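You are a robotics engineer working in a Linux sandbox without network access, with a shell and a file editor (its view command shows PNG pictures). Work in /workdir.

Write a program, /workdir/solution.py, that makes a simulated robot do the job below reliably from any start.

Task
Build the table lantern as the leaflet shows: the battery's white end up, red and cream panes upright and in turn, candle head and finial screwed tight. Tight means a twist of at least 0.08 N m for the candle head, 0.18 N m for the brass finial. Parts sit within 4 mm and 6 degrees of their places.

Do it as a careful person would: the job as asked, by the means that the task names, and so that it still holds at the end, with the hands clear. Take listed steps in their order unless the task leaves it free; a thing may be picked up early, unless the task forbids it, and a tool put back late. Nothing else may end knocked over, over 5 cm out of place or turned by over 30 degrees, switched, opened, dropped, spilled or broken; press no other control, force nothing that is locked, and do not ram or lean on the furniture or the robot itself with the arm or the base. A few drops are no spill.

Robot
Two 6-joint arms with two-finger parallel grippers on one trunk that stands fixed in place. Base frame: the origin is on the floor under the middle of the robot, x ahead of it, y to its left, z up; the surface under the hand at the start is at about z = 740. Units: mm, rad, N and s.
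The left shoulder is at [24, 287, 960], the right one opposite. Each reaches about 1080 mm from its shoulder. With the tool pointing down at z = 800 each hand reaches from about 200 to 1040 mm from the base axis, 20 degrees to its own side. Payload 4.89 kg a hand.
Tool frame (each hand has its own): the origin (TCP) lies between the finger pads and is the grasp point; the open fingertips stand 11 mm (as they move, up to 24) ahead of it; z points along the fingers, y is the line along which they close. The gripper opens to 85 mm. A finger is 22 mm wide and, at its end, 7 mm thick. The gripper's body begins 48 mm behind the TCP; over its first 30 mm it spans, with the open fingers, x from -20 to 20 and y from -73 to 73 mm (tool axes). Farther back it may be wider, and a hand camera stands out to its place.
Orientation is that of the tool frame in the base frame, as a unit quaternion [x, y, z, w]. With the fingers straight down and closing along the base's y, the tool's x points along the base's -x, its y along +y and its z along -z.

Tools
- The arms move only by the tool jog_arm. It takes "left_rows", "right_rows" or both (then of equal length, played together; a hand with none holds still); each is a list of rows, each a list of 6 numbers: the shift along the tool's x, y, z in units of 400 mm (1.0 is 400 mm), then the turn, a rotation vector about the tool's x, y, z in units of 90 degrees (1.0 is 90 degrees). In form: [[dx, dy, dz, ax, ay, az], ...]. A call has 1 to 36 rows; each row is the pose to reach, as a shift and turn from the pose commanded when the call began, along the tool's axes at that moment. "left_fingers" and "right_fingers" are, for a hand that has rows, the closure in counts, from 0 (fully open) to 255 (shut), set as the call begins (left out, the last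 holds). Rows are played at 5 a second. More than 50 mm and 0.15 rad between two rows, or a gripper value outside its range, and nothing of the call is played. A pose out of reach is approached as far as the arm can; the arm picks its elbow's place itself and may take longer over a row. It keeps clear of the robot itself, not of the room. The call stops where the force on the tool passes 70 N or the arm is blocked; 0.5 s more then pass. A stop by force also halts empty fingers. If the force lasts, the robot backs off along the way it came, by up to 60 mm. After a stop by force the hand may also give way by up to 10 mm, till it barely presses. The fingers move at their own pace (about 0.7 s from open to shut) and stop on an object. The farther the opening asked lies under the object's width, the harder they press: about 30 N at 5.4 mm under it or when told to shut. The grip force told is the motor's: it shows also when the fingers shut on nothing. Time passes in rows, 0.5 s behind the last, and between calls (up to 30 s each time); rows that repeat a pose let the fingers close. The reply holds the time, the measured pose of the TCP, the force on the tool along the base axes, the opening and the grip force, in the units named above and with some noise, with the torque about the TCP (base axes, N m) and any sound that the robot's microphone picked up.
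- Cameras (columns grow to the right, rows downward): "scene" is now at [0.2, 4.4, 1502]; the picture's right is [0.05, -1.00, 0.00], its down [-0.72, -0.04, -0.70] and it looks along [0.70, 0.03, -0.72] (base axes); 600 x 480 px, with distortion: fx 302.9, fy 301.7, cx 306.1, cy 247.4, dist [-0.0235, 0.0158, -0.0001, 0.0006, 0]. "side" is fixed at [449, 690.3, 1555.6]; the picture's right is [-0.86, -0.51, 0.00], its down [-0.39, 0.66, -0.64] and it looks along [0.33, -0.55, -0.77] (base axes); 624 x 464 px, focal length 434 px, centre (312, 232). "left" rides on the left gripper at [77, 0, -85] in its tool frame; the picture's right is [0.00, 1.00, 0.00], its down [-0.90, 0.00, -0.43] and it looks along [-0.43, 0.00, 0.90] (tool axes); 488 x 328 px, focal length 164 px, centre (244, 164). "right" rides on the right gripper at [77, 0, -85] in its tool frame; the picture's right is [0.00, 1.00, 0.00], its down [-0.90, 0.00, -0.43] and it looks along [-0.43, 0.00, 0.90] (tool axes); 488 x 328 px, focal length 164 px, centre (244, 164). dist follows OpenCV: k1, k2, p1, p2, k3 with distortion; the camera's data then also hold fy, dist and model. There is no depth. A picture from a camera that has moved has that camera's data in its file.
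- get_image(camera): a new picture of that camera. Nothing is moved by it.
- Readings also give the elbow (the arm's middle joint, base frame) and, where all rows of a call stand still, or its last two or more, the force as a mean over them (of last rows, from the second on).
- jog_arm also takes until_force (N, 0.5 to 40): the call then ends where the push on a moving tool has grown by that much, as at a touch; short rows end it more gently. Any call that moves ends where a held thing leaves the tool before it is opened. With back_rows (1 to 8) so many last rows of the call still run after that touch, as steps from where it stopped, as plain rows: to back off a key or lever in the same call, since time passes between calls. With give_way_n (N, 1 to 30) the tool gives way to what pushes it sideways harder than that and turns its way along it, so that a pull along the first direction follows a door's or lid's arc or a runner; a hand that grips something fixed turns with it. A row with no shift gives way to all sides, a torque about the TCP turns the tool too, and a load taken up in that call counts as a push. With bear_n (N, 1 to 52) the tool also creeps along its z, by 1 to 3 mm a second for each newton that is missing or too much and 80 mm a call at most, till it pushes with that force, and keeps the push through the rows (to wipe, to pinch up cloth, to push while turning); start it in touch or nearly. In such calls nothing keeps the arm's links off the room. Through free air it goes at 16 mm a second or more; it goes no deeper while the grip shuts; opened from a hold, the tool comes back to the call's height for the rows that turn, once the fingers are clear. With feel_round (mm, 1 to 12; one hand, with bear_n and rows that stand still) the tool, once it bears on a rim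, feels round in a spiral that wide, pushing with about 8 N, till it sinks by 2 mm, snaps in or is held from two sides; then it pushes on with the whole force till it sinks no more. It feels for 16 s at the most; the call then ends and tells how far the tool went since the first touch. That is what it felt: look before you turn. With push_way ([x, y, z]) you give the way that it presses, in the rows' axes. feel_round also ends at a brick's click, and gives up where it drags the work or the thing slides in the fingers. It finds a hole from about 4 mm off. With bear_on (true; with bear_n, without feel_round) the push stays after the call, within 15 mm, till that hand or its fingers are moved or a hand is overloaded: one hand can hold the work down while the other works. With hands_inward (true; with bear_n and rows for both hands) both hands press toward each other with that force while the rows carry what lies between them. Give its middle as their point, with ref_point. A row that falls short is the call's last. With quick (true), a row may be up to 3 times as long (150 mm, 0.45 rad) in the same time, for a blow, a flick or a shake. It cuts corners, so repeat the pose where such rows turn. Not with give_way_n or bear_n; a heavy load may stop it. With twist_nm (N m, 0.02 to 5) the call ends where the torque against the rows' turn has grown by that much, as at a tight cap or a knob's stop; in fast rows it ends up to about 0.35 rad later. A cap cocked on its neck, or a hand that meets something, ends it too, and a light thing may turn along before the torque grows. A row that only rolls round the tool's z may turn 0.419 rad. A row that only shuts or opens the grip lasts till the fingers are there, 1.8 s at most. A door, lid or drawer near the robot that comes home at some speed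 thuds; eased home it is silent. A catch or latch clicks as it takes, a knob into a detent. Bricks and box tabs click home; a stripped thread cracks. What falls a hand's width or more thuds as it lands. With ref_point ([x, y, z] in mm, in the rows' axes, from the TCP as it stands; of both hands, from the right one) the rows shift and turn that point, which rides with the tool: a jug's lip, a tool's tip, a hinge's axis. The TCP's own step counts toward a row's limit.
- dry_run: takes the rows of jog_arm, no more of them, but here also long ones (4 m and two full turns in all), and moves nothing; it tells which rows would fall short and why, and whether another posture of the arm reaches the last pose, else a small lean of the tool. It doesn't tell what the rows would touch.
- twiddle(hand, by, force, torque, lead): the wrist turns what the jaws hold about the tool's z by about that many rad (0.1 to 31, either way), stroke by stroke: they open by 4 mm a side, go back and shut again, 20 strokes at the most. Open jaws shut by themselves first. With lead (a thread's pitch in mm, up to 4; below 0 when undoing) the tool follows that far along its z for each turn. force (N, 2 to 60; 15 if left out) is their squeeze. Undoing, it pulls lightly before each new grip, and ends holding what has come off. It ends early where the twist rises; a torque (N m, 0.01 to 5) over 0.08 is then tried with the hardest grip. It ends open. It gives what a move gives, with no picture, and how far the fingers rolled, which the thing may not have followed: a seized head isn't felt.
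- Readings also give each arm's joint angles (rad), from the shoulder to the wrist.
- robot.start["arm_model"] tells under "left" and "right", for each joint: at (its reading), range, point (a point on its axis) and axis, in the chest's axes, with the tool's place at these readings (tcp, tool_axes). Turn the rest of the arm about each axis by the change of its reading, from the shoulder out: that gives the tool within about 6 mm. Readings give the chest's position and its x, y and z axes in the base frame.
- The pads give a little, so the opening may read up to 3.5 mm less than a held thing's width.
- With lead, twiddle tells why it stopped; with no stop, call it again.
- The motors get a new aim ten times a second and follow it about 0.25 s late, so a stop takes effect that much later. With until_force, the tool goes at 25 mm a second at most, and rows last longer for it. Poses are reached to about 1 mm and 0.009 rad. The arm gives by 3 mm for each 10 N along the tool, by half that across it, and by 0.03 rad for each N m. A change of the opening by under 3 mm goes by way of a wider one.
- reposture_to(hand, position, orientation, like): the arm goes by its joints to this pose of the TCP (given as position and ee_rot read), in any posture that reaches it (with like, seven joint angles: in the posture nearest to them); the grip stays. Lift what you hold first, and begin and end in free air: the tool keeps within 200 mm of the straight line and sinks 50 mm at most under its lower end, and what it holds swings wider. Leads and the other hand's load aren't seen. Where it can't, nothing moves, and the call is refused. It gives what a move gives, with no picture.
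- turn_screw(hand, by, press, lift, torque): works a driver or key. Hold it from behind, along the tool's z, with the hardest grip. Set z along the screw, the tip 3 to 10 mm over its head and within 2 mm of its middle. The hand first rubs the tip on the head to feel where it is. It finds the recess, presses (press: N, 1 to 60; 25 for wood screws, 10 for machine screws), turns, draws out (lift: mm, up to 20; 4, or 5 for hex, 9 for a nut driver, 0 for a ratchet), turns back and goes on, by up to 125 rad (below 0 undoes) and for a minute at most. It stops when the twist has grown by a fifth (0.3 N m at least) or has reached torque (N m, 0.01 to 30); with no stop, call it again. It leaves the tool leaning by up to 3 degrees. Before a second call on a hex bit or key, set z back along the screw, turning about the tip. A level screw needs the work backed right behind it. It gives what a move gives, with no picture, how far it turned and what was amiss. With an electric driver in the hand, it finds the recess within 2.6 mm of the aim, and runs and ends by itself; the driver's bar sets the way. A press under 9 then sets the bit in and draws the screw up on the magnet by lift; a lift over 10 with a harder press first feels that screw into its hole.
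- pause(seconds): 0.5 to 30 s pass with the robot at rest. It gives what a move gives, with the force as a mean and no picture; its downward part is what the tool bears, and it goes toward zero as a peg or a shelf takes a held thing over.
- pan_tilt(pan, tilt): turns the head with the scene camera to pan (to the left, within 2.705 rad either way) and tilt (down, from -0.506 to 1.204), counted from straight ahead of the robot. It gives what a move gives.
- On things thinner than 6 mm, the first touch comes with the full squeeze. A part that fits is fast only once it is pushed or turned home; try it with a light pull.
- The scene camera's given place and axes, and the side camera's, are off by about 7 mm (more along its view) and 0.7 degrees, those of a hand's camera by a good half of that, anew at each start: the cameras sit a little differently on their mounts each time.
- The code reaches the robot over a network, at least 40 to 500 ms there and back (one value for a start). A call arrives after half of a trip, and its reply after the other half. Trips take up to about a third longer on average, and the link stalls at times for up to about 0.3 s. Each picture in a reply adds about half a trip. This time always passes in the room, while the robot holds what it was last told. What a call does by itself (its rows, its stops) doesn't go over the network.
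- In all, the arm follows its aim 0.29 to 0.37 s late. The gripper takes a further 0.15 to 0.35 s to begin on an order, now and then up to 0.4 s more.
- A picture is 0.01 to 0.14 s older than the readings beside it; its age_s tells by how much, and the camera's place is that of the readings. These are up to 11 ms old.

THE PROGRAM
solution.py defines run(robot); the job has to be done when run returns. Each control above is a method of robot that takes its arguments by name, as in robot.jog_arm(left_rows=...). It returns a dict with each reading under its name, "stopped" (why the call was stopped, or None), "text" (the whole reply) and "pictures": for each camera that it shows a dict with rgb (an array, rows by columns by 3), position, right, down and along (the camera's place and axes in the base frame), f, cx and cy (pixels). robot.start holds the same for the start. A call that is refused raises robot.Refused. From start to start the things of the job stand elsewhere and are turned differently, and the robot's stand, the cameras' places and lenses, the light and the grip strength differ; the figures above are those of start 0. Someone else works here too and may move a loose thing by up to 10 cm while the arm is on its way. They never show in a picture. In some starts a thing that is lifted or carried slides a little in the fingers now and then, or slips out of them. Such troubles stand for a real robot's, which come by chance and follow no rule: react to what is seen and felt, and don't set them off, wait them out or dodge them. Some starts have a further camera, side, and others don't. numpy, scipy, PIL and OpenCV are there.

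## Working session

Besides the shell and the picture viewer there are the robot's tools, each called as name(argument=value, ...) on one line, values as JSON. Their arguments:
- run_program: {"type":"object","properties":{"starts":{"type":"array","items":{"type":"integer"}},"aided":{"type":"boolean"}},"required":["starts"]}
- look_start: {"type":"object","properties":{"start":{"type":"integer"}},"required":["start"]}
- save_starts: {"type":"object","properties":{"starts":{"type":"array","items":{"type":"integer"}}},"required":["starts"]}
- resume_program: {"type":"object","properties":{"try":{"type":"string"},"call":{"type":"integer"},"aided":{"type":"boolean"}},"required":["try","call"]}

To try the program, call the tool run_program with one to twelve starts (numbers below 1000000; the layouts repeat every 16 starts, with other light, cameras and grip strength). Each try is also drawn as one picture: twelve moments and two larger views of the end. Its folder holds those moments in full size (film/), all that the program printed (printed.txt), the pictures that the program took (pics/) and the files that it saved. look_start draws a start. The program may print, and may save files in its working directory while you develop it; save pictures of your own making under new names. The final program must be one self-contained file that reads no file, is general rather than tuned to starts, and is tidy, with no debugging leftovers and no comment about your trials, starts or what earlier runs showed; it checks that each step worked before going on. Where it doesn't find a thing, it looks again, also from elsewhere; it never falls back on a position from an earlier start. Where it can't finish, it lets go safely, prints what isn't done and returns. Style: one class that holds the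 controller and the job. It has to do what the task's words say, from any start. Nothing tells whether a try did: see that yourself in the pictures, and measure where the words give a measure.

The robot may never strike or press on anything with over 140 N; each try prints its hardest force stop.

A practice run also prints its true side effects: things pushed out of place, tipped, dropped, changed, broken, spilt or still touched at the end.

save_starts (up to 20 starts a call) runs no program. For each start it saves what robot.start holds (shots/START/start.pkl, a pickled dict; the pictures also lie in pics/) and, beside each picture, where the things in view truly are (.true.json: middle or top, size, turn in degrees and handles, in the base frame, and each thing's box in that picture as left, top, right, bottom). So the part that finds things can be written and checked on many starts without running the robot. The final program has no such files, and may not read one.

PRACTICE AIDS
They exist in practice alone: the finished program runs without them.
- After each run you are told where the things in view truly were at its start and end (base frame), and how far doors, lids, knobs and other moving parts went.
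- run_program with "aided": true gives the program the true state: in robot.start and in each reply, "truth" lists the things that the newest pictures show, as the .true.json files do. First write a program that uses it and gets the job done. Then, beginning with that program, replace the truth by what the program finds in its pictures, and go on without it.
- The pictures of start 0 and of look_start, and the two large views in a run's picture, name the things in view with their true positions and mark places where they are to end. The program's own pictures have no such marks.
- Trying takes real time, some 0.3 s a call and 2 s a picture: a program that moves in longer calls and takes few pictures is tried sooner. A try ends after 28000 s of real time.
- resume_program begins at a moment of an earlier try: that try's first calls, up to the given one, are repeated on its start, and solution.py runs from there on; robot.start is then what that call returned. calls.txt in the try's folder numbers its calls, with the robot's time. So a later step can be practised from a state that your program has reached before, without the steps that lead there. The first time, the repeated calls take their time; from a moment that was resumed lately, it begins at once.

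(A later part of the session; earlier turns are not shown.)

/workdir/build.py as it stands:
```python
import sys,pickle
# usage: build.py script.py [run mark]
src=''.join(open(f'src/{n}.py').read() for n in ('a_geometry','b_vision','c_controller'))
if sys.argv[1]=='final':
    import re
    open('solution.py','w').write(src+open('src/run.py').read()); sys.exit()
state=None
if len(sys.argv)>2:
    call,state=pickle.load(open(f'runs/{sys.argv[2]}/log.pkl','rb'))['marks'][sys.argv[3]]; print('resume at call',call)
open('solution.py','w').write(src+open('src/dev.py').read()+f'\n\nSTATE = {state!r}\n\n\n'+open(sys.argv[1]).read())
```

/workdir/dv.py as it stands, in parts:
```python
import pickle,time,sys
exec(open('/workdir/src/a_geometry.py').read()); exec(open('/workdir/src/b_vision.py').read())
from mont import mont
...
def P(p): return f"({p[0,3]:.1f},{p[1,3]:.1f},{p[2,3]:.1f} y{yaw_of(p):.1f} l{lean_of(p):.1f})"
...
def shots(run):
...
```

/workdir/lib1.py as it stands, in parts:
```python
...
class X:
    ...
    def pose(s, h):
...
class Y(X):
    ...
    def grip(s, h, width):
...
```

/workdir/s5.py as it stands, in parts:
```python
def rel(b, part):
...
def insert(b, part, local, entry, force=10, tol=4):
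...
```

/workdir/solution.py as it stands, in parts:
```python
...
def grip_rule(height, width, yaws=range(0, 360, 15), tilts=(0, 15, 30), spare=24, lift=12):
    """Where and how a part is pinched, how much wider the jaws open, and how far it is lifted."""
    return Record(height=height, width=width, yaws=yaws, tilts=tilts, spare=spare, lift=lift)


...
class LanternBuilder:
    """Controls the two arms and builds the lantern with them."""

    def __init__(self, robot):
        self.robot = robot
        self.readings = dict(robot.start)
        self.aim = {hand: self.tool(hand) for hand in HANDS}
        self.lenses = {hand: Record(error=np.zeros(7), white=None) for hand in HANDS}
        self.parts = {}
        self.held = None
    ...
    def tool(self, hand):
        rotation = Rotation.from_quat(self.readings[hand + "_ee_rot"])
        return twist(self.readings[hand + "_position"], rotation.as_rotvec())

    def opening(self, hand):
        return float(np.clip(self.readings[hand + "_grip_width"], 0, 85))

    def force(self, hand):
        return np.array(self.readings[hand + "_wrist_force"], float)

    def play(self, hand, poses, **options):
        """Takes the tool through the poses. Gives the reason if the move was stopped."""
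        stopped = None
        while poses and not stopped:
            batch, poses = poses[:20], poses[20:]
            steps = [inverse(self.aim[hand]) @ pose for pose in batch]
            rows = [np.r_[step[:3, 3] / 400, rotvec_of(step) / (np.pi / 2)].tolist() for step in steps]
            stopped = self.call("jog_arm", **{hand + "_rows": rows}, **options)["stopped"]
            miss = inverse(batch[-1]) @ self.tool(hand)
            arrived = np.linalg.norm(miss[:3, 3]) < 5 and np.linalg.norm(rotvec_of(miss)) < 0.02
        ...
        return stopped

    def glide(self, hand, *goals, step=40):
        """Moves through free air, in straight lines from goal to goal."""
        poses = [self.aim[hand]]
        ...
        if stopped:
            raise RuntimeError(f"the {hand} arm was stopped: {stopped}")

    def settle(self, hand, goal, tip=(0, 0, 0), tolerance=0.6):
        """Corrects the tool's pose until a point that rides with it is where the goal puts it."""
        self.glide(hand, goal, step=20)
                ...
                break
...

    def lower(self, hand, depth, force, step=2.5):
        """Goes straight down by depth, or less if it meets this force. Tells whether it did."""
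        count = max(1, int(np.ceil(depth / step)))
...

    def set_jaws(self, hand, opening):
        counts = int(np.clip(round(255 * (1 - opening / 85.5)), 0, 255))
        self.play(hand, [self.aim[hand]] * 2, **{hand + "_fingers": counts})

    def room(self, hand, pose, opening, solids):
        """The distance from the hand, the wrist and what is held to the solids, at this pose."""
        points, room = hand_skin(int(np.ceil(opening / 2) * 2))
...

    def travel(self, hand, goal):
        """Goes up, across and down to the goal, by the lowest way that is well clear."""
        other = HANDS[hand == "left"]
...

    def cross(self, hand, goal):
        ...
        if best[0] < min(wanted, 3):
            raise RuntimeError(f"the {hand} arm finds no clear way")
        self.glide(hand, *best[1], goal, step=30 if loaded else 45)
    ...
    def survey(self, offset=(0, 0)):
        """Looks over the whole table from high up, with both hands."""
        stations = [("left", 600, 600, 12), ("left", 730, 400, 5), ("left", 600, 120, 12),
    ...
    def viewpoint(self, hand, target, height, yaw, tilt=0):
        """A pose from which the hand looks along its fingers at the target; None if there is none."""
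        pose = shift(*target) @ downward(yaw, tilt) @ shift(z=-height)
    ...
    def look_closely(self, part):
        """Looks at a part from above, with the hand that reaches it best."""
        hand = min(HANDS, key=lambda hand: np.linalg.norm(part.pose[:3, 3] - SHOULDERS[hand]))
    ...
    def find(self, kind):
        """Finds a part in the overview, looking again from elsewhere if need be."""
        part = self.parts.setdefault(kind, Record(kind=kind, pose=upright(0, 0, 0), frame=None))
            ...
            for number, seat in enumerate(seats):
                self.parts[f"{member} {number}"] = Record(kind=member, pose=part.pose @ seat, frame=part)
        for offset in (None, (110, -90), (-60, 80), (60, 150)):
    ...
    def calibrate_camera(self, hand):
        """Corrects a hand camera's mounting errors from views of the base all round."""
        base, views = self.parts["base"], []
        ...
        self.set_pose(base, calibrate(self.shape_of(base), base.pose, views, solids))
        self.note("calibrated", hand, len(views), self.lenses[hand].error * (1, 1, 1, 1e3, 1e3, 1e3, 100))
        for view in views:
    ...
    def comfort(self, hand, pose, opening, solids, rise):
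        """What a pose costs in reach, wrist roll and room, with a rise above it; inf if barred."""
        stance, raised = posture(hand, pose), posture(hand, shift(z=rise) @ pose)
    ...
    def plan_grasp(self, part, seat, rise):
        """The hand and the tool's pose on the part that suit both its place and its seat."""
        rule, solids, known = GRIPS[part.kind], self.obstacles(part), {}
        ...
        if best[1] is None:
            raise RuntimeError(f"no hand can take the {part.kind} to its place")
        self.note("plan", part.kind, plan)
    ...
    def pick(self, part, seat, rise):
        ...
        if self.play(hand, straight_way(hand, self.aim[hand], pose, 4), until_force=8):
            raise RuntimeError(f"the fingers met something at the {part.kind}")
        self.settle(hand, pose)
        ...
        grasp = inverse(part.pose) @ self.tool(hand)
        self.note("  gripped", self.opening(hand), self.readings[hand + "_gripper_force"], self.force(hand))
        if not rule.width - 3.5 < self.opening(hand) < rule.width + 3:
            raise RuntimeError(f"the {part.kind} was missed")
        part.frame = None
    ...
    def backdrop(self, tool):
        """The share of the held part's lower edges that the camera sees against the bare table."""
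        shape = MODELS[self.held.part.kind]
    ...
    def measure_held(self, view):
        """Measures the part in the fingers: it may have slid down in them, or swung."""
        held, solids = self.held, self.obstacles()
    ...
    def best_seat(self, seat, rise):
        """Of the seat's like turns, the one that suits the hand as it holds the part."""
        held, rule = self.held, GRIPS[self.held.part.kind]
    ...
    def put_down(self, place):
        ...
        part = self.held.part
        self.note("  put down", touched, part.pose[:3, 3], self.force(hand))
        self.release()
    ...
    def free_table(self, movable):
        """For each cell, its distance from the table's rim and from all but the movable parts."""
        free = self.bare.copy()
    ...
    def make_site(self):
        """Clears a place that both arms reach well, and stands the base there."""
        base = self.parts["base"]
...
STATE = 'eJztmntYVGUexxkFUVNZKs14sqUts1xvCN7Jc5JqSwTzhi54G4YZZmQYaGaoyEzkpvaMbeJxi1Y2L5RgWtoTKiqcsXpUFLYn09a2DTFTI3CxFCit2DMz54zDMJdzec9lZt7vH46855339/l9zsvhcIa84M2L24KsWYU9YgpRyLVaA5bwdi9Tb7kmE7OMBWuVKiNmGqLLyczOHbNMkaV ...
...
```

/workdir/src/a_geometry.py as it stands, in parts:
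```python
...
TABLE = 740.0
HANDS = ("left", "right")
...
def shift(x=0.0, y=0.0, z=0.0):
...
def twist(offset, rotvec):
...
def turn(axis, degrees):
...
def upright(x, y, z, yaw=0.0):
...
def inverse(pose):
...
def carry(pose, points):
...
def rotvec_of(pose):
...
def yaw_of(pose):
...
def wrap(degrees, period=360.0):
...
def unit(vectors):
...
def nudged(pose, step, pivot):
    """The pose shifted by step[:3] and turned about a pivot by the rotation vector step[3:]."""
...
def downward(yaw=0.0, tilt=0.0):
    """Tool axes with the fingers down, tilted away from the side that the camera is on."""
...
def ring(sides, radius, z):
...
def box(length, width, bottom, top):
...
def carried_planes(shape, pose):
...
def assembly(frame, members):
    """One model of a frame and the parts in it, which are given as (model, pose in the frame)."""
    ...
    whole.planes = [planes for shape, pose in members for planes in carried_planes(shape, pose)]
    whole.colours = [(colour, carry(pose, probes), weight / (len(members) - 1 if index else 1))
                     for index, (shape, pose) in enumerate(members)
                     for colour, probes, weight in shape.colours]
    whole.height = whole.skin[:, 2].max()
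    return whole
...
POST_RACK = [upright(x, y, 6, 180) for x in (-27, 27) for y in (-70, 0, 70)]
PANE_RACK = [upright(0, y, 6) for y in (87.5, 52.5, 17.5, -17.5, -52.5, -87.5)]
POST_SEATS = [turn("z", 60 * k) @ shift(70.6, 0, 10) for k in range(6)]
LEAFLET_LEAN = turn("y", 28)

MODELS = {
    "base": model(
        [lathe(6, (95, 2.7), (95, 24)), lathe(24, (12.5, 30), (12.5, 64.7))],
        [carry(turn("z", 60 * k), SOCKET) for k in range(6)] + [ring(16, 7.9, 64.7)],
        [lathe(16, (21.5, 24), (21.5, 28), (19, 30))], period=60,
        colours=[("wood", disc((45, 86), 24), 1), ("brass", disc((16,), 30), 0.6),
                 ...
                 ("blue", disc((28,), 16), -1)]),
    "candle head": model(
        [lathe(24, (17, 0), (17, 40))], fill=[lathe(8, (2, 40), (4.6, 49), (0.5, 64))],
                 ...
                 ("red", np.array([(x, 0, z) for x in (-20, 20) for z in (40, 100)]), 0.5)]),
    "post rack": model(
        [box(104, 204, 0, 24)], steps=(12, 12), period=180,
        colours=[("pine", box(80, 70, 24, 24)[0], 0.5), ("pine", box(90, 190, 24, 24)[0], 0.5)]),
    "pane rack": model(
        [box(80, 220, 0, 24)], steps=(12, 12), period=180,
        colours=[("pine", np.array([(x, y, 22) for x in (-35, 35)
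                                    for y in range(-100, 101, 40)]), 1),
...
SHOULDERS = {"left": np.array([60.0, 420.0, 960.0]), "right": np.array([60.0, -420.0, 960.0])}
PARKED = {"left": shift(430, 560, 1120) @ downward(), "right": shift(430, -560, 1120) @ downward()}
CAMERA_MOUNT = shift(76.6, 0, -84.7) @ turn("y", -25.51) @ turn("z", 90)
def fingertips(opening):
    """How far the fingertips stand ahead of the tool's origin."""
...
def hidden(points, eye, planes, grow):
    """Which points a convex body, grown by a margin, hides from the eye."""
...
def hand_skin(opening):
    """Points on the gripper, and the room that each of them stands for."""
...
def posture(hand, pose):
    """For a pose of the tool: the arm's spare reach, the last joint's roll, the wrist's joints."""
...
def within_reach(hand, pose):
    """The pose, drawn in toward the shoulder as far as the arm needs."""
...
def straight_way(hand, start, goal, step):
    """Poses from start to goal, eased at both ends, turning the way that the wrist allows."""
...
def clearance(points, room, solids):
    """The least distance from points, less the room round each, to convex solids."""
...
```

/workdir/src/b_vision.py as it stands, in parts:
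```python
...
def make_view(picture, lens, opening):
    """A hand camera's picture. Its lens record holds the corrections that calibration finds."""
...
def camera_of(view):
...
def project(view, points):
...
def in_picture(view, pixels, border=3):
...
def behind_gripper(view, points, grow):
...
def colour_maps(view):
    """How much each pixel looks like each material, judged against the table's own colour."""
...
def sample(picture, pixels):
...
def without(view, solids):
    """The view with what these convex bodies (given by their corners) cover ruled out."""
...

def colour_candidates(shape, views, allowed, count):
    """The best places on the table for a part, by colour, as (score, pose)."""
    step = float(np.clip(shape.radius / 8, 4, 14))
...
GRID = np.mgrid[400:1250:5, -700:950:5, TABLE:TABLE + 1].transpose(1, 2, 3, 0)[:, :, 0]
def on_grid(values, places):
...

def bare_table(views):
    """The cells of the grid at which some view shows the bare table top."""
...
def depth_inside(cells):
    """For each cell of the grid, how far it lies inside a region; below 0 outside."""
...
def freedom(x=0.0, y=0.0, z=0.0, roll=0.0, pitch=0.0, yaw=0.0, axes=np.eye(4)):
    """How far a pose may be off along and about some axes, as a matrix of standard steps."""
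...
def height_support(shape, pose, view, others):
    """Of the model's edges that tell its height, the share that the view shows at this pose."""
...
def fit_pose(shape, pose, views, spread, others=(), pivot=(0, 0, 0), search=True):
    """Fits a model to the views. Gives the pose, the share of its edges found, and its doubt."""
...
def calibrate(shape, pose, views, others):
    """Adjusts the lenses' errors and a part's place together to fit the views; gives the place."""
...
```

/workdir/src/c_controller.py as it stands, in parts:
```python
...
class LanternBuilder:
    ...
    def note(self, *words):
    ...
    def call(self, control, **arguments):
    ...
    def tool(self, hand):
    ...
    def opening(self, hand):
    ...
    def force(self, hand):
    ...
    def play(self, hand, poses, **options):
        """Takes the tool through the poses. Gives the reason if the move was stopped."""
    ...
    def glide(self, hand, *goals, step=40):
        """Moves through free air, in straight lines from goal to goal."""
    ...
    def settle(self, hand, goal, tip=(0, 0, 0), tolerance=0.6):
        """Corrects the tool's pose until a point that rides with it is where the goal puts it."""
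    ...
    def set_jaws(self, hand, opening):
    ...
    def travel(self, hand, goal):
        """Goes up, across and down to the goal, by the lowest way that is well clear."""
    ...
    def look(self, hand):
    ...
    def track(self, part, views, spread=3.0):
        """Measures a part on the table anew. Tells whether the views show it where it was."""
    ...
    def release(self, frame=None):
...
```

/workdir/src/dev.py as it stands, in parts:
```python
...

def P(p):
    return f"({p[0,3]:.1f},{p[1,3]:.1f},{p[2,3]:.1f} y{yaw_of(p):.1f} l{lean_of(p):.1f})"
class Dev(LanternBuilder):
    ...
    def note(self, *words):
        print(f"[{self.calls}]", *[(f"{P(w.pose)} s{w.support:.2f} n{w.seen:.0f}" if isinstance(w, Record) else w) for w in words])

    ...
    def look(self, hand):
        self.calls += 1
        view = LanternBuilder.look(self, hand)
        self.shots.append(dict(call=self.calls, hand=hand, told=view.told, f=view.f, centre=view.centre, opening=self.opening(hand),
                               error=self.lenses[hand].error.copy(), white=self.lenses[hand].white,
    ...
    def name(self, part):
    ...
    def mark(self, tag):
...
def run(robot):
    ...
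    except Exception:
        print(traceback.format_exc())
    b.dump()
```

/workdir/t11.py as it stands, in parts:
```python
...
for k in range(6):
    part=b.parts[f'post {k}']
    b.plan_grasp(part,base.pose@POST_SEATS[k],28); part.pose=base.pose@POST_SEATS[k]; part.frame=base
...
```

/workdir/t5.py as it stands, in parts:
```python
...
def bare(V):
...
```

View /workdir/v/a.png

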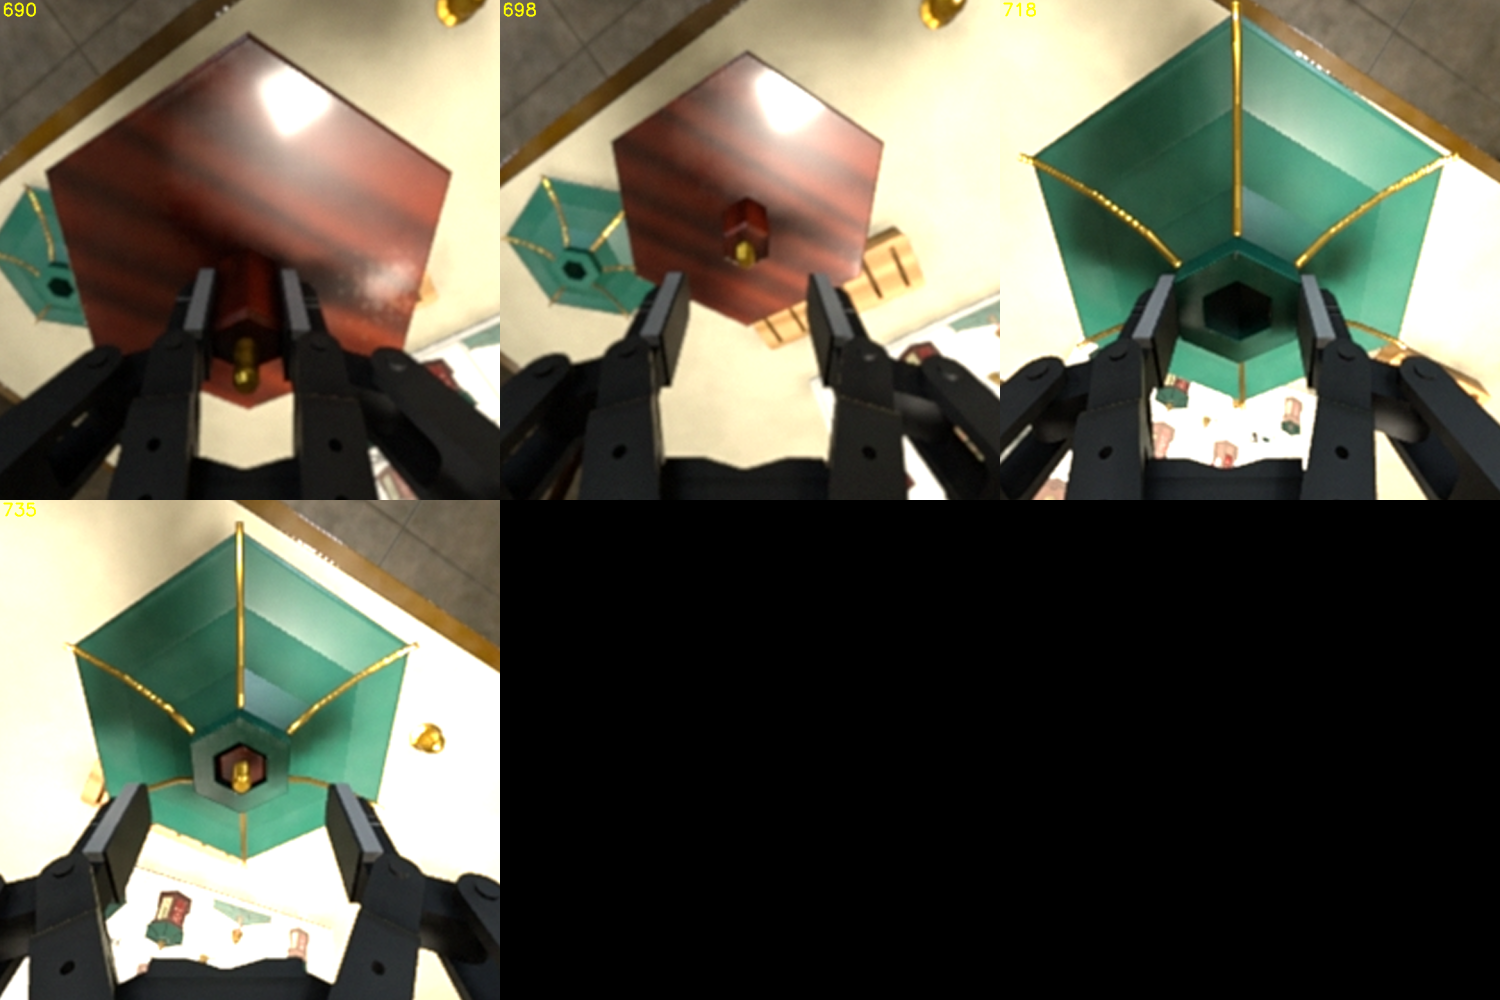

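```bash
cd /workdir; cat > s5a.py <<'EOF'
def script(b):
    base = b.parts['base']
    b.parts['crown'].pose = base.pose @ shift(z=142); b.parts['roof'].pose = base.pose @ shift(z=160)
    part = b.parts['finial']
    hand, local, left = insert(b, part, shift(z=206), 220.5, 5, tol=11)
    b.mark('finial down')
    if left > 11: return
    for k in range(3):
        r = b.call('twiddle', hand=hand, by=28, force=15, torque=0.28, lead=1.5)
        b.aim[hand] = b.tool(hand)
        b.note('tw', rel(b, part), b.force(hand), b.opening(hand))
        if r['stopped']: break
    b.release(base); v = b.look(hand); b.track(base, [v], 4)
    b.mark('finial')
    for yaw in (0, 70):
        b.travel(hand, within_reach(hand, shift(*base.pose[:3, 3] + (0, 0, 200)) @ downward(yaw, 45) @ shift(z=-90)))
        b.look(hand)
    b.travel(hand, PARKED[hand])
EOF
cat sx.py s5a.py > s5.py; python3 build.py s5.py 018_start0 'roof'
```

```text
resume at call 735
```

resume_program(try="018_start0", call=735)

```text
start 0: the program ran to its end; ended at 2081 s after 37 calls; force stops 0; side effects: none; picture: runs/019_start0/film.png
truly, at the start (base frame, mm): lantern base middle [824.0, 188.0, 772.0], turned 15.0 degrees; lantern post middle [831.0, 492.0, 817.0], turned 179.0 degrees; red lantern pane middle [857.0, 36.0, 808.0], turned -2.0 degrees; lantern post middle [829.0, 422.0, 817.0], turned 179.0 degrees; cream lantern pane middle [853.0, -69.0, 808.0], turned -2.0 degrees; lantern post middle [827.0, 352.0, 817.0], turned 179.0 degrees; red lantern pane middle [856.0, 1.0, 808.0], turned -2.0 degrees; lantern post middle [885.0, 491.0, 817.0], turned 179.0 degrees; cream lantern pane middle [852.0, -104.0, 808.0], turned -2.0 degrees; lantern post middle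 [883.0, 421.0, 817.0], turned 179.0 degrees; red lantern pane middle [855.0, -34.0, 808.0], turned -2.0 degrees; lantern post middle [881.0, 351.0, 817.0], turned 179.0 degrees; cream lantern pane middle [851.0, -139.0, 808.0], turned -2.0 degrees; blue battery middle [986.0, 448.0, 764.0], turned -65.0 degrees; frosted chimney middle [614.0, 111.0, 790.0], turned 4.0 degrees; lantern crown middle [652.0, 408.0, 779.0], turned -94.0 degrees
truly, at the end (base frame, mm): lantern base middle [665.0, -20.0, 772.0], turned -32.0 degrees; lantern post middle [667.0, 50.0, 821.0], turned 87.0 degrees; red lantern pane middle [726.0, -22.0, 829.0], turned 87.0 degrees; lantern post middle [726.0, 13.0, 821.0], turned 27.0 degrees; cream lantern pane middle [697.0, 32.0, 828.0], turned -33.0 degrees; lantern post middle [723.0, -57.0, 821.0], turned -33.0 degrees; red lantern pane middle [636.0, 35.0, 828.0], turned 28.0 degrees; lantern post middle [662.0, -89.0, 821.0], turned -93.0 degrees; cream lantern pane middle [603.0, -17.0, 828.0], turned 88.0 degrees; lantern post middle [603.0, -52.0, 821.0], turned -152.0 degrees; red lantern pane middle [632.0, -72.0, 829.0], turned -33.0 degrees; lantern post middle [606.0, 17.0, 821.0], turned 148.0 degrees; cream lantern pane middle [693.0, -74.0, 828.0], turned 27.0 degrees; frosted chimney middle [664.0, -20.0, 816.0], turned 2.0 degrees; lantern crown middle [664.0, -20.0, 921.0], turned -155.0 degrees; lantern roof middle [664.0, -20.0, 923.0], turned -95.0 degrees
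[735] plan finial ('left', 0, 345, 14)
[741]   track finial 1.0 (636.2,203.0,740.0 y-0.0 l0.0) s0.84 n61 [ 0.03 -0.31]
[743]   track finial 1.0 (635.1,203.3,740.0 y-0.0 l0.0) s0.76 n66 [-1.17  0.36]
[750]   gripped 26.3 29.8 [-0.9 -1.1  0. ]
[751]   lifted 26.3 [-0.8 -0.4  0.1]
[752]   in hand -0.75 0.73 [0.58 0.56] pinch [ 0.    0.03 -0.68] foot [ 0.    0.03 -0.68] [0. 0. 0.]
[755]   track base 0.08 (664.3,-19.8,740.0 y-31.9 l0.0) s0.88 n104 [-0.89  0.2 ]
[755]   in hand 0.0 0.66 [0.58] pinch [ 0.06  0.09 -0.4 ] foot [ 0.06  0.09 -0.4 ] [-0. -0.  0.]
[757] hover finial (-0.5,0.3,15.8 y0.0 l0.4) [-0.3  1.2 -1.3]
[759]     < jog_arm stopped in row 7 (left hand): touch
[760]   track base 0.0 (663.8,-20.5,740.0 y-31.8 l0.0) s0.83 n95 [-0.43 -0.71]
[760]   in hand 0.0 0.72 [0.57] pinch [ 0.06  0.15 -0.28] foot [ 0.06  0.15 -0.28] [-0. -0.  0.]
[760] DOWN finial True [-0.44 -0.03 17.  ] [ 0.09 -0.75  7.7 ] [0.17 0.57 7.48] [ 0.3  0.5 -0.2] [0.04, -0.02, 0.02] 26.3
[760] MARK finial down t 1887.7
[761]     < twiddle fingers rolled: 18.5 | strokes: 7
[761] tw (0.2,-0.2,210.6 y-130.1 l0.4) [-0.1  0.5  0.8] 40.8
[762]     < twiddle fingers rolled: 15.708 | strokes: 6
[762] tw (-0.6,1.6,207.7 y-129.9 l0.5) [-0.1 -0.5 -0.5] 41.2
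[763]     < twiddle fingers rolled: 4.084 | strokes: 4 | stopped: the twist at the wrist rose to the torque asked for
[763] tw (-0.3,1.8,207.7 y51.0 l0.6) [-0.5 -0.9  0. ] 40.7
[766]   track base 0.0 (663.4,-19.6,740.0 y-35.5 l0.0) s0.75 n177 [-0.45  0.93]
[766] MARK finial t 2059.7
```

```bash
cd /workdir; python3 - <<'EOF'
from dv import *
S=shots('019'); print(list(S))
EOF
python3 sv.py 019 760 766 769 771 mid; cat > s5a.py <<'EOF'
def script(b):
    base = b.parts['base']; hand = 'left'
    part = b.parts['finial']; part.pose = base.pose @ shift(z=207)
    grasp = shift(*part.pose[:3, 3]) @ shift(z=19.5) @ downward(yaw_of(b.aim[hand]), 0) @ shift(z=12 - fingertips(26))
    b.note(P(b.aim[hand]), P(grasp))
    b.glide(hand, shift(z=20) @ grasp); b.settle(hand, grasp); b.set_jaws(hand, 0)
    for sign, n in ((1, 8), (-1, 24)):
        for k in range(n):
            b.play(hand, [b.aim[hand] @ turn('z', sign * 1.5)] * 4)
            b.note(sign, round(yaw_of(b.tool(hand)), 1), b.readings[hand + '_moment'], b.opening(hand))
EOF
cat sx.py s5a.py > s5.py; python3 build.py s5.py 019_start0 'finial'
```

```text
[741, 743, 752, 755, 760, 766, 768, 770]
resume at call 766Traceback (most recent call last):
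  File "/workdir/sv.py", line 6, in <module>
    v=getview(S,c)
  File "/workdir/dv.py", line 37, in getview
    s,f=S[call]; rgb=cv2.imread(f)[:,:,::-1]; t=s['told']
        ~^^^^^^
KeyError: 769
```

resume_program(try="019_start0", call=766)

```text
start 0: the program ran to its end; ended at 2127 s after 35 calls; force stops 0; side effects: lantern finial is still touched; picture: runs/020_start0/film.png
truly, at the start (base frame, mm): lantern base middle [824.0, 188.0, 772.0], turned 15.0 degrees; lantern post middle [831.0, 492.0, 817.0], turned 179.0 degrees; red lantern pane middle [857.0, 36.0, 808.0], turned -2.0 degrees; lantern post middle [829.0, 422.0, 817.0], turned 179.0 degrees; cream lantern pane middle [853.0, -69.0, 808.0], turned -2.0 degrees; lantern post middle [827.0, 352.0, 817.0], turned 179.0 degrees; red lantern pane middle [856.0, 1.0, 808.0], turned -2.0 degrees; lantern post middle [885.0, 491.0, 817.0], turned 179.0 degrees; cream lantern pane middle [852.0, -104.0, 808.0], turned -2.0 degrees; lantern post middle [883.0, 421.0, 817.0], turned 179.0 degrees; red lantern pane middle [855.0, -34.0, 808.0], turned -2.0 degrees; lantern post middle [881.0, 351.0, 817.0], turned 179.0 degrees; cream lantern pane middle [851.0, -139.0, 808.0], turned -2.0 degrees; blue battery middle [986.0, 448.0, 764.0], turned -65.0 degrees; frosted chimney middle [614.0, 111.0, 790.0], turned 4.0 degrees; lantern crown middle [652.0, 408.0, 779.0], turned -94.0 degrees
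truly, at the end (base frame, mm): lantern base middle [665.0, -20.0, 772.0], turned -32.0 degrees; lantern post middle [666.0, 50.0, 821.0], turned 89.0 degrees; lantern post middle [725.0, 14.0, 821.0], turned 29.0 degrees; cream lantern pane middle [696.0, 34.0, 829.0], turned -31.0 degrees; lantern post middle [724.0, -55.0, 821.0], turned -31.0 degrees; red lantern pane middle [635.0, 35.0, 829.0], turned 29.0 degrees; lantern post middle [663.0, -89.0, 821.0], turned -91.0 degrees; cream lantern pane middle [603.0, -18.0, 829.0], turned 89.0 degrees; lantern post middle [604.0, -53.0, 821.0], turned -151.0 degrees; red lantern pane middle [633.0, -72.0, 829.0], turned -31.0 degrees; lantern post middle [605.0, 16.0, 821.0], turned 149.0 degrees; cream lantern pane middle [694.0, -73.0, 829.0], turned 29.0 degrees; lantern crown middle [664.0, -19.0, 921.0], turned -147.0 degrees; lantern roof middle [664.0, -19.0, 923.0], turned -87.0 degrees; brass finial middle [664.0, -19.0, 963.0], turned -11.0 degrees; pane holder middle [856.0, -17.0, 754.0], turned -91.0 degrees
[766] (663.6,-21.8,1027.3 y3.0 l179.6) (663.4,-19.6,978.6 y3.0 l180.0)
[770] 1 1.7 [0.05, 0.0, 0.07] 26.4
[771] 1 0.5 [-0.05, -0.05, 0.18] 26.4
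[772] 1 -0.8 [0.0, -0.03, 0.32] 26.4
[773] 1 -2.4 [-0.01, -0.01, 0.29] 26.4
[774] 1 -3.9 [-0.01, -0.01, 0.31] 26.4
[775] 1 -5.5 [-0.04, -0.01, 0.28] 26.9
[776] 1 -7.1 [0.0, 0.02, 0.25] 26.9
[777] 1 -8.5 [-0.01, 0.02, 0.25] 26.9
[778] -1 -7.5 [0.0, 0.01, 0.05] 26.9
[779] -1 -6.2 [0.02, 0.0, -0.03] 26.9
[780] -1 -4.8 [-0.02, 0.01, -0.09] 26.9
[781] -1 -3.1 [-0.02, -0.02, -0.1] 26.9
[782] -1 -1.7 [-0.03, -0.01, -0.09] 26.9
[783] -1 -0.5 [-0.03, 0.03, -0.06] 26.9
[784] -1 1.1 [0.05, 0.01, -0.08] 26.3
[785] -1 2.7 [0.02, 0.0, -0.11] 26.3
[786] -1 4.2 [0.02, 0.03, -0.13] 26.3
[787] -1 5.8 [0.04, 0.0, -0.07] 26.3
[788] -1 7.2 [-0.01, -0.03, -0.12] 26.3
[789] -1 8.7 [0.02, 0.02, -0.15] 26.3
[790] -1 10.0 [0.0, 0.03, -0.14] 26.3
[791] -1 11.7 [-0.03, -0.02, -0.3] 26.3
[792] -1 12.9 [-0.07, 0.04, -0.25] 26.3
[793] -1 14.5 [-0.02, 0.02, -0.27] 26.3
[794] -1 16.1 [0.0, -0.03, -0.34] 26.3
[795] -1 17.5 [0.02, 0.03, -0.33] 26.3
[796] -1 19.2 [0.02, 0.03, -0.28] 26.3
[797] -1 20.3 [0.06, -0.03, -0.24] 26.3
[798] -1 22.1 [0.04, 0.02, -0.2] 26.3
[799] -1 23.8 [-0.01, -0.04, -0.18] 26.3
[800] -1 25.1 [-0.05, -0.09, -0.19] 26.3
[801] -1 26.5 [-0.02, 0.02, -0.19] 26.3
```

```bash
cd /workdir; cp -r src src_v1; python3 - <<'EOF'
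s=open('src/a_geometry.py').read()
s=s.replace('''        [box(104, 204, 0, 24)], steps=(12, 12), period=180,
        colours=[("pine", box(80, 70, 24, 24)[0], 0.5), ("pine", box(90, 190, 24, 24)[0], 0.5)]),''',
'''        [box(98.5, 200.4, 0, 30.5)], [carry(seat, ring(16, 14.7, 24.5)) for seat in POST_RACK],
        steps=(8, 12), period=180,
        colours=[("pine", box(80, 70, 30, 30)[0], 0.5), ("pine", box(86, 186, 30, 30)[0], 0.5)]),''')
s=s.replace('''        [box(80, 220, 0, 24)], steps=(12, 12), period=180,
        colours=[("pine", np.array([(x, y, 22) for x in (-35, 35)''',
'''        [box(79.6, 214.2, 0, 28.4)], [carry(seat, box(63, 5.6, 22.4, 22.4)[0]) for seat in PANE_RACK],
        steps=(8, 12), period=180,
        colours=[("pine", np.array([(x, y, 26) for x in (-35, 35)''')
s=s.replace('''POST_SEATS = [turn("z", 60 * k) @ shift(70.6, 0, 10) for k in range(6)]
''','''POST_SEATS = [turn("z", 60 * k) @ shift(70.4, 0, 10) for k in range(6)]
PANE_SEATS = [turn("z", 30 + 60 * k) @ shift(63, 0, 26) @ turn("z", 90) for k in range(6)]
''')
s=s.replace('''    whole.colours = [(colour, carry(pose, probes), weight / (len(members) - 1 if index else 1))
                     for index, (shape, pose) in enumerate(members)
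                     for colour, probes, weight in shape.colours]
''','''    top = max((index for index, (shape, _) in enumerate(members) if shape.radius > 50), default=0)
    whole.colours = [(colour, carry(pose, probes), weight / (len(members) - 1 if index > top else 1))
                     for index, (shape, pose) in enumerate(members) if index >= top
                     for colour, probes, weight in shape.colours]
''')
open('src/a_geometry.py','w').write(s)

s=open('src/b_vision.py').read()
s=s.replace('''def colour_candidates(shape, views, allowed, count):
    """The best places on the table for a part, by colour, as (score, pose)."""''','''def colour_candidates(shape, heading, views, allowed, count):
    """The best places on the table for a part turned about so, by colour, as (score, pose)."""''')
s=s.replace('''    yaws = [0] if not shape.period else np.arange(-30, 30, 7.5) if shape.period == 60 \\
        else np.arange(-36, 37, 6)
''','''    yaws = heading + (np.zeros(1) if not shape.period else np.arange(-30, 30, 7.5)
                      if shape.period == 60 else np.arange(-36, 37, 6))
''')
open('src/b_vision.py','w').write(s)
EOF
cat > src/c_controller.py <<'EOF'


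# ---------------------------------------------------------------- the job

def grip_rule(height, width, yaws=range(0, 360, 15), tilts=(0, 15, 30), spare=24, lift=12):
    """Where and how a part is pinched, how much wider the jaws open, and how far it is lifted."""
    return Record(height=height, width=width, yaws=yaws, tilts=tilts, spare=spare, lift=lift)


def seat_rule(entry, force, short=4.0, twist=None, lead=None):
    """The height from which a part goes straight down, its push, how far short it may stop,
    and for a screwed part the twist (N m) that it is given and its thread's pitch."""
    return Record(entry=entry, force=force, short=short, twist=twist, lead=lead)


GRIPS = {
    "base": grip_rule(48, 25),
    "battery": grip_rule(42, 14),
    "candle head": grip_rule(26, 34, tilts=(0,)),
    "chimney": grip_rule(86, 53, spare=22),
    "post": grip_rule(120, 19, yaws=(60, 90, 120, 240, 270, 300), spare=11, lift=30),
    "pane": grip_rule(106, 4, yaws=(0, 180), spare=14, lift=28),
    "crown": grip_rule(42, 24, yaws=range(0, 360, 60)),
    "roof": grip_rule(46, 46, yaws=range(0, 360, 60), tilts=(0,)),
    "finial": grip_rule(19.5, 26, tilts=(0,)),
}
SEATS = {
    "battery": seat_rule(65, 6, short=12),
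    "candle head": seat_rule(81, 5, short=7, twist=0.13, lead=1.5),
    "chimney": seat_rule(120, 6, short=3),
    "post": seat_rule(26, 10),
    "pane": seat_rule(152.5, 6),
    "crown": seat_rule(152.5, 10, short=3),
    "roof": seat_rule(220, 8),
    "finial": seat_rule(220.5, 5, short=10.5, twist=0.26, lead=1.25),
}
RACKS = {"post rack": ("post", POST_RACK, freedom(1.2, 1.2, 0, 0.7, 0.7, 1.5)),
         "pane rack": ("pane", PANE_RACK, freedom(0.8, 0.5, 0, 2.5, 0.3, 0.5))}
PROBES = [(0, 0), (0, 0), (0, 1.5), (0, -1.5), (1.5, 0), (-1.5, 0), (0, 0),
          (1.5, 2.6), (-1.5, -2.6), (-1.5, 2.6), (1.5, -2.6), (3, 0), (-3, 0)]
SAFE_HEIGHT = TABLE + 175
ATTEMPTS = 6


class LanternBuilder:
    """Controls the two arms and builds the lantern with them."""

    def __init__(self, robot):
        self.robot = robot
        self.readings = dict(robot.start)
        self.aim = {hand: self.tool(hand) for hand in HANDS}
        self.lenses = {hand: Record(error=np.zeros(7), white=None) for hand in HANDS}
        self.parts = {}
        self.held = None
        self.overview = []
        self.bare = None

    def note(self, *words):
        pass

    def mark(self, tag):
        pass

    # ------------------------------------------------------------ moving

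    def call(self, control, **arguments):
        reply = getattr(self.robot, control)(**arguments)
        self.readings.update(reply)
        if self.held:
            self.set_pose(self.held.part, self.tool(self.held.hand) @ self.held.pose)
        return reply

    def tool(self, hand):
        rotation = Rotation.from_quat(self.readings[hand + "_ee_rot"])
        return twist(self.readings[hand + "_position"], rotation.as_rotvec())

    def opening(self, hand):
        return float(np.clip(self.readings[hand + "_grip_width"], 0, 85))

    def force(self, hand):
        return np.array(self.readings[hand + "_wrist_force"], float)

    def play(self, hand, poses, **options):
        """Takes the tool through the poses. Gives the reason if the move was stopped."""
        stopped = None
        while poses and not stopped:
            batch, poses = poses[:20], poses[20:]
            steps = [inverse(self.aim[hand]) @ pose for pose in batch]
            rows = [np.r_[step[:3, 3] / 400, rotvec_of(step) / (np.pi / 2)].tolist() for step in steps]
            stopped = self.call("jog_arm", **{hand + "_rows": rows}, **options)["stopped"]
            miss = inverse(batch[-1]) @ self.tool(hand)
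            arrived = np.linalg.norm(miss[:3, 3]) < 5 and np.linalg.norm(rotvec_of(miss)) < 0.02
            self.aim[hand] = batch[-1] if arrived and not stopped else self.tool(hand)
            if self.held and self.held.hand == hand and not self.holding(stopped):
                kind, self.held = self.held.part.kind, None
                raise RuntimeError(f"the {kind} slipped out of the fingers")
        return stopped

    def holding(self, stopped):
        """Whether the last move's readings say that the part is still in the fingers."""
        narrowed = self.held.width - self.opening(self.held.hand)
        return "left the tool" not in (stopped or "") and narrowed < min(self.held.width / 2, 8)

    def glide(self, hand, *goals, step=40):
        """Moves through free air, in straight lines from goal to goal."""
        poses = [self.aim[hand]]
        for goal in goals:
            poses += straight_way(hand, poses[-1], goal, step)
        stopped = self.play(hand, poses[1:] + poses[-1:])
        if stopped:
            raise RuntimeError(f"the {hand} arm was stopped: {stopped}")

    def rise(self, hand, height, step=12):
        self.glide(hand, shift(z=height) @ self.aim[hand], step=step)

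    def settle(self, hand, goal, tip=(0, 0, 0), tolerance=0.6):
        """Corrects the tool's pose until a point that rides with it is where the goal puts it."""
        self.glide(hand, goal, step=20)
        for _ in range(8):
            tool = self.tool(hand)
            miss, lean = carry(goal, tip) - carry(tool, tip), rotvec_of(goal @ inverse(tool))
            if np.hypot(*miss[:2]) < tolerance and abs(miss[2]) < 1.2 and np.linalg.norm(lean) < 0.009:
                break
            self.aim[hand] = tool
            self.play(hand, [nudged(tool, np.r_[miss, lean * (np.linalg.norm(lean) > 0.005)],
                                    carry(tool, tip))])
            tolerance += 0.04
        self.aim[hand] = self.tool(hand)

    def lower(self, hand, depth, force, step=2.5):
        """Goes straight down by depth, or less if it meets this force. Tells whether it did."""
        count = max(1, int(np.ceil(depth / step)))
        poses = [shift(z=-depth * (k + 1) / count) @ self.aim[hand] for k in range(count)]
        return bool(self.play(hand, poses, until_force=force))

    def set_jaws(self, hand, opening):
        counts = int(np.clip(round(255 * (1 - opening / 85.5)), 0, 255))
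        self.play(hand, [self.aim[hand]] * 2, **{hand + "_fingers": counts})

    def room(self, hand, pose, opening, solids):
        """The distance from the hand, the wrist and what is held to the solids, at this pose."""
        points, room = hand_skin(int(np.ceil(opening / 2) * 2))
        if self.held and self.held.hand == hand:
            skin = carry(self.held.pose, MODELS[self.held.part.kind].skin)
            points, room = np.r_[points, skin], np.r_[room, np.full(len(skin), 2)]
        return clearance(np.r_[carry(pose, points), posture(hand, pose).joints],
                         np.r_[room, 65, 65, 65], solids)

    def travel(self, hand, goal):
        """Parks the other hand and takes this one to the goal."""
        self.park(HANDS[hand == "left"])
        self.cross(hand, goal)

    def park(self, hand):
        if np.linalg.norm(self.aim[hand][:3, 3] - PARKED[hand][:3, 3]) > 20:
            self.cross(hand, PARKED[hand])

    def cross(self, hand, goal):
        """Goes up, across and down to the goal, by the lowest way that is well clear."""
        start, opening = self.aim[hand], self.opening(hand)
        loaded = self.held and self.held.hand == hand
        solids = self.obstacles()
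        ends = min(25, *(self.room(hand, pose, opening, solids) - 3 for pose in (start, goal)))
        lowest = max(start[2, 3], goal[2, 3])
        if not loaded and np.linalg.norm((goal - start)[:2, 3]) > 30:
            lowest = max(lowest, SAFE_HEIGHT + 25)
        best = None
        for height in lowest + np.array([0, 15, 30, 60, 90, 120, 160, 200, 250]):
            tops = [within_reach(hand, shift(z=height - pose[2, 3]) @ pose) for pose in (start, goal)]
            up, across, down = (min(self.room(hand, pose, opening, solids)
                                    for pose in straight_way(hand, *leg, 30))
                                for leg in zip([start, *tops], [*tops, goal]))
            spare = min(across - 22, min(up, down) - ends)
            if best is None or spare > best[0]:
                best = spare, across, tops
            if spare >= 0:
                break
        if best[1] < 3:
            raise RuntimeError(f"the {hand} arm finds no clear way")
        self.glide(hand, *best[2], goal, step=30 if loaded else 45)

    # ------------------------------------------------------------ what is where

    def members(self, frame):
        return [part for part in self.parts.values() if part.frame is frame]

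    def shape_of(self, frame):
        return assembly(MODELS[frame.kind], [(MODELS[part.kind], inverse(frame.pose) @ part.pose)
                                             for part in self.members(frame)])

    def set_pose(self, frame, pose):
        for part in self.members(frame):
            part.pose = pose @ inverse(frame.pose) @ part.pose
        frame.pose = pose

    def others(self, *left_out):
        return [part for part in self.parts.values()
                if not any(one is part or one is part.frame for one in left_out)]

    def obstacles(self, *left_out, with_held=False):
        left_out += (self.held.part,) if self.held and not with_held else ()
        return [planes for part in self.others(*left_out)
                for planes in carried_planes(MODELS[part.kind], part.pose)]

    # ------------------------------------------------------------ looking

    def look(self, hand):
        picture = self.robot.get_image(camera=hand)["pictures"][hand]
        view = make_view(picture, self.lenses[hand], self.opening(hand))
        if self.held and self.held.hand == hand:
            self.set_pose(self.held.part, view.tool @ self.held.pose)
        return view

    def survey(self, offset=(0, 0)):
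        """Looks over the whole table from high up, with both hands."""
        stations = [("left", 600, 600, 12), ("left", 730, 400, 5), ("left", 600, 120, 12),
                    ("right", 620, -300, 12), ("right", 650, -20, 8)]
        self.overview = []
        for hand, x, y, tilt in stations:
            pose = shift(x + offset[0], y + offset[1], 1110) @ downward(0, tilt)
            self.travel(hand, within_reach(hand, pose))
            self.overview.append(self.look(hand))
        self.bare = bare_table(self.overview)

    def candidates(self, part, views, near=False):
        """Fits at the places on the table where the views may show the part, the best first."""
        shape, others = self.shape_of(part), self.others(part)
        solids = self.obstacles(part, with_held=True)
        table = depth_inside(ndimage.binary_fill_holes(self.bare))

        def allowed(places):
            free = on_grid(table, places) > (-10 if shape.radius < 50 else -220)
            if near:
                free &= np.linalg.norm(places - part.pose[:3, 3], axis=1) < 130
            for planes in solids:
                free &= ((places + (0, 0, 5)) @ planes[:, :3].T + planes[:, 3]).max(axis=1) \
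                    > min(shape.radius / 2, 20)
            return free

        corners = [carry(other.pose, solid) for other in others for solid in MODELS[other.kind].solids]
        masked = [without(view, corners) for view in views] if shape.radius < 50 else views
        count = 1 if shape.radius > 50 else 2 if near else 5
        found = []
        for colour, pose in colour_candidates(shape, yaw_of(part.pose), masked, allowed, count):
            fit = fit_pose(shape, pose, views, freedom(8, 8, yaw=3 * bool(shape.period)), solids)
            self.note("  candidate", part.kind, round(colour, 2), fit)
            if colour > 0.15 and fit.support > 0.35:
                found.append((colour + fit.support, fit))
        return [fit for _, fit in sorted(found, key=lambda entry: -entry[0])]

    def track(self, part, view, spread=3.0):
        """Measures a part on the table anew, also if it has moved. Tells whether the view shows it."""
        shape = MODELS[part.kind] if part.kind in RACKS else self.shape_of(part)
        solids = self.obstacles(part, with_held=True)
        if part.kind in RACKS:
            solids += [planes for member in self.members(part)
                       for planes in carried_planes(MODELS[member.kind], member.pose)]
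        spread = freedom(spread, spread, yaw=spread / 2 * bool(shape.period))
        fit = fit_pose(shape, part.pose, [view], spread, solids)
        if fit.support < 0.6 and fit.seen > 12:
            self.note("  poor", part.kind, fit)
            for found in self.candidates(part, [view], near=True):
                found = fit_pose(shape, found.pose, [view], spread, solids)
                if found.support > max(fit.support + 0.1, 0.55) and found.seen > 12:
                    fit = found
        self.note("  track", part.kind, fit, fit.pose[:2, 3] - part.pose[:2, 3])
        if fit.support > 0.45:
            self.set_pose(part, fit.pose)
        return fit.support > 0.45

    def track_members(self, rack, view):
        """Measures how each part stands in its rack."""
        for part in self.members(rack):
            spread = np.kron(np.eye(2), part.pose[:3, :3]) @ RACKS[rack.kind][2]
            fit = fit_pose(MODELS[part.kind], part.pose, [view], spread, self.obstacles(part))
            self.note("  in rack", fit, fit.pose[:3, 3] - part.pose[:3, 3])
            if fit.support > 0.55 and fit.seen > 20:
                part.pose = fit.pose

    def viewpoint(self, hand, target, height, yaw, tilt=0):
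        """A pose from which the hand looks along its fingers at the target; None if there is none."""
        pose = shift(*target) @ downward(yaw, tilt) @ shift(z=-height)
        fits = posture(hand, pose).spare > 0 and abs(posture(hand, pose).roll) < 168
        return pose if fits and self.room(hand, pose, self.opening(hand), self.obstacles()) > 20 else None

    def nearer_hand(self, place):
        return min(HANDS, key=lambda hand: np.linalg.norm(place - SHOULDERS[hand]))

    def look_closely(self, part):
        """Looks at a part from above, with the hand that reaches it best."""
        hand = self.nearer_hand(part.pose[:3, 3])
        height = max(SAFE_HEIGHT + 25, TABLE + self.shape_of(part).height + 60)
        solids, best = self.obstacles(part), None
        heading = posture(hand, part.pose @ downward()).heading
        for yaw in heading + np.array([0, 40, -40, 80, -80, 120, -120, 160, -160]):
            pose = within_reach(hand, shift(*part.pose[:2, 3], height) @ downward(yaw))
            eye, skin = carry(pose, CAMERA_MOUNT[:3, 3]), carry(part.pose, MODELS[part.kind].skin)
            shown = 1 - np.mean(np.any([hidden(skin, eye, planes, 0) for planes in solids], axis=0))
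            score = shown - abs(yaw - heading) / 2000 + min(self.room(hand, pose, 85, solids) - 20, 0)
            if best is None or score > best[0]:
                best = score, pose
        self.travel(hand, best[1])
        return self.look(hand)

    def find(self, part):
        """Finds a part in the overview, looking again from elsewhere if need be."""
        for offset in (None, (110, -90), (-60, 80), (60, 150)):
            if offset:
                self.survey(offset)
            for fit in self.candidates(part, self.overview)[:3]:
                self.set_pose(part, fit.pose)
                if MODELS[part.kind].radius > 50 or self.track(part, self.look_closely(part), 5):
                    return
        raise RuntimeError(f"the {part.kind} was not found")

    def add(self, kind):
        part = self.parts[kind] = Record(kind=kind, pose=upright(0, 0, 0), frame=None)
        if kind in RACKS:
            member, seats, _ = RACKS[kind]
            for number, seat in enumerate(seats):
                self.parts[f"{member} {number}"] = Record(kind=member, pose=seat, frame=part)
        self.find(part)

    def calibrate_camera(self, hand):
        """Corrects a hand camera's mounting errors from views of the base all round."""
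        base, views = self.parts["base"], []
        heading = posture(hand, base.pose @ downward()).heading
        self.set_jaws(hand, 85)
        for yaw, height, tilt in ((0, 230, 0), (-75, 200, 0), (-155, 190, 0), (-90, 110, 0), (-50, 120, 30),
                                  (0, 95, 0), (50, 120, 30), (85, 110, 0), (160, 130, 0), (80, 220, 0)):
            poses = (self.viewpoint(hand, base.pose[:3, 3] + (0, 0, 10), height + more, heading + yaw,
                                    tilt + lean) for lean in (0, 15, 30) for more in (0, 40, 80))
            pose = next((pose for pose in poses if pose is not None), None)
            if pose is not None:
                self.travel(hand, pose)
                view, before = self.look(hand), base.pose[:3, 3]
                if self.track(base, view, 4):
                    moved = np.linalg.norm(base.pose[:3, 3] - before) > 18
                    views = [view] if moved else views + [view]
        solids = self.obstacles(base)
        self.set_pose(base, calibrate(self.shape_of(base), base.pose, views, solids))
        self.note("calibrated", hand, len(views), self.lenses[hand].error * (1, 1, 1, 1e3, 1e3, 1e3, 100))
        self.note("   ", [(round(float(np.linalg.norm((fit.pose - base.pose)[:3, 3])), 1), round(float(fit.support), 2)) for fit in
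                          (fit_pose(self.shape_of(base), base.pose, [view], freedom(1, 1, yaw=1), solids) for view in views)])

    def sort_panes(self):
        """The panes in the order in which they are set in: the three red ones, then the cream ones."""
        rack = self.parts["pane rack"]
        views = [self.look_closely(rack)]
        self.track(rack, views[0], 5)
        self.track_members(rack, views[0])
        hand = self.nearer_hand(rack.pose[:3, 3])
        for side in (-70, 70):
            place = carry(rack.pose, (0, side, 0))
            self.travel(hand, within_reach(hand, shift(*place[:2], self.aim[hand][2, 3]) @ downward()))
            views.append(self.look(hand))

        def redness(pane):
            face = carry(pane.pose, [(x, 0, z) for x in (-22, -8, 8, 22) for z in range(35, 120, 10)])
            values = []
            for view in views:
                eye, pixels = camera_of(view)[:3, 3], project(view, face)
                covered = np.any([hidden(face, eye, planes, 2) for planes in self.obstacles(pane)], axis=0)
                slant = np.abs(unit(face - eye) @ pane.pose[:3, 1])
                shown = in_picture(view, pixels) & ~covered & ~behind_gripper(view, face, 3) & (slant > 0.15)
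                values += list(sample(colour_maps(view)["red"], pixels[None])[0, shown])
            self.note("  redness", len(values), np.mean(values or [0.3]))
            return np.mean(values or [0.3])

        panes = self.members(rack)
        red = np.argsort(np.argsort([-redness(pane) for pane in panes])) < 3
        return [panes[k] for k in np.argsort(~red, kind="stable")]

    # ------------------------------------------------------------ picking up

    def comfort(self, hand, pose, opening, solids, rise):
        """What a pose costs in reach, wrist roll and room, with a rise above it; inf if barred."""
        stance, raised = posture(hand, pose), posture(hand, shift(z=rise) @ pose)
        spare = min(stance.spare, raised.spare)
        if spare < 0 or abs(stance.roll) > 168:
            return np.inf
        room = self.room(hand, pose, opening, solids)
        return np.inf if room < 1.5 else (max(0, 25 - spare) + 3 * max(0, 15 - room)
                                          + abs(stance.roll) / 30)

    def turned_seats(self, kind, seat):
        return [seat @ turn("z", yaw) for yaw in np.arange(0, 360, MODELS[kind].period or 15)]

    def plan_grasp(self, part, seat, rise):
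        """The hand and the tool's pose on the part that suit both its place and its seat."""
        rule, solids, known = GRIPS[part.kind], self.obstacles(part), {}
        opening = rule.width + rule.spare

        def cost(hand, pose, rise):
            key = hand, pose.round(2).tobytes()
            if key not in known:
                known[key] = self.comfort(hand, pose, opening, solids, rise)
            return known[key]

        best = np.inf, None, None
        for hand, tilt, yaw in itertools.product(HANDS, rule.tilts, rule.yaws):
            grasp = shift(z=rule.height) @ downward(yaw, tilt) @ shift(z=12 - fingertips(rule.width))
            total = tilt + 8 * (part.kind == "post" and yaw % 180 != 90)
            total += cost(hand, part.pose @ grasp, rule.lift + 5)
            if total < best[0]:
                total += min(cost(hand, pose @ grasp, rise) for pose in self.turned_seats(part.kind, seat))
            if total < best[0]:
                best = total, hand, grasp
                plan = hand, tilt, yaw, round(total)
        if best[1] is None:
            raise RuntimeError(f"no hand can take the {part.kind} to its place")
        self.note("plan", part.kind, plan)
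        return best[1:]

    def sight(self, part, view, spread):
        """Checks that the view shows the part where the hand is going, and measures it."""
        before = part.pose[:3, 3]
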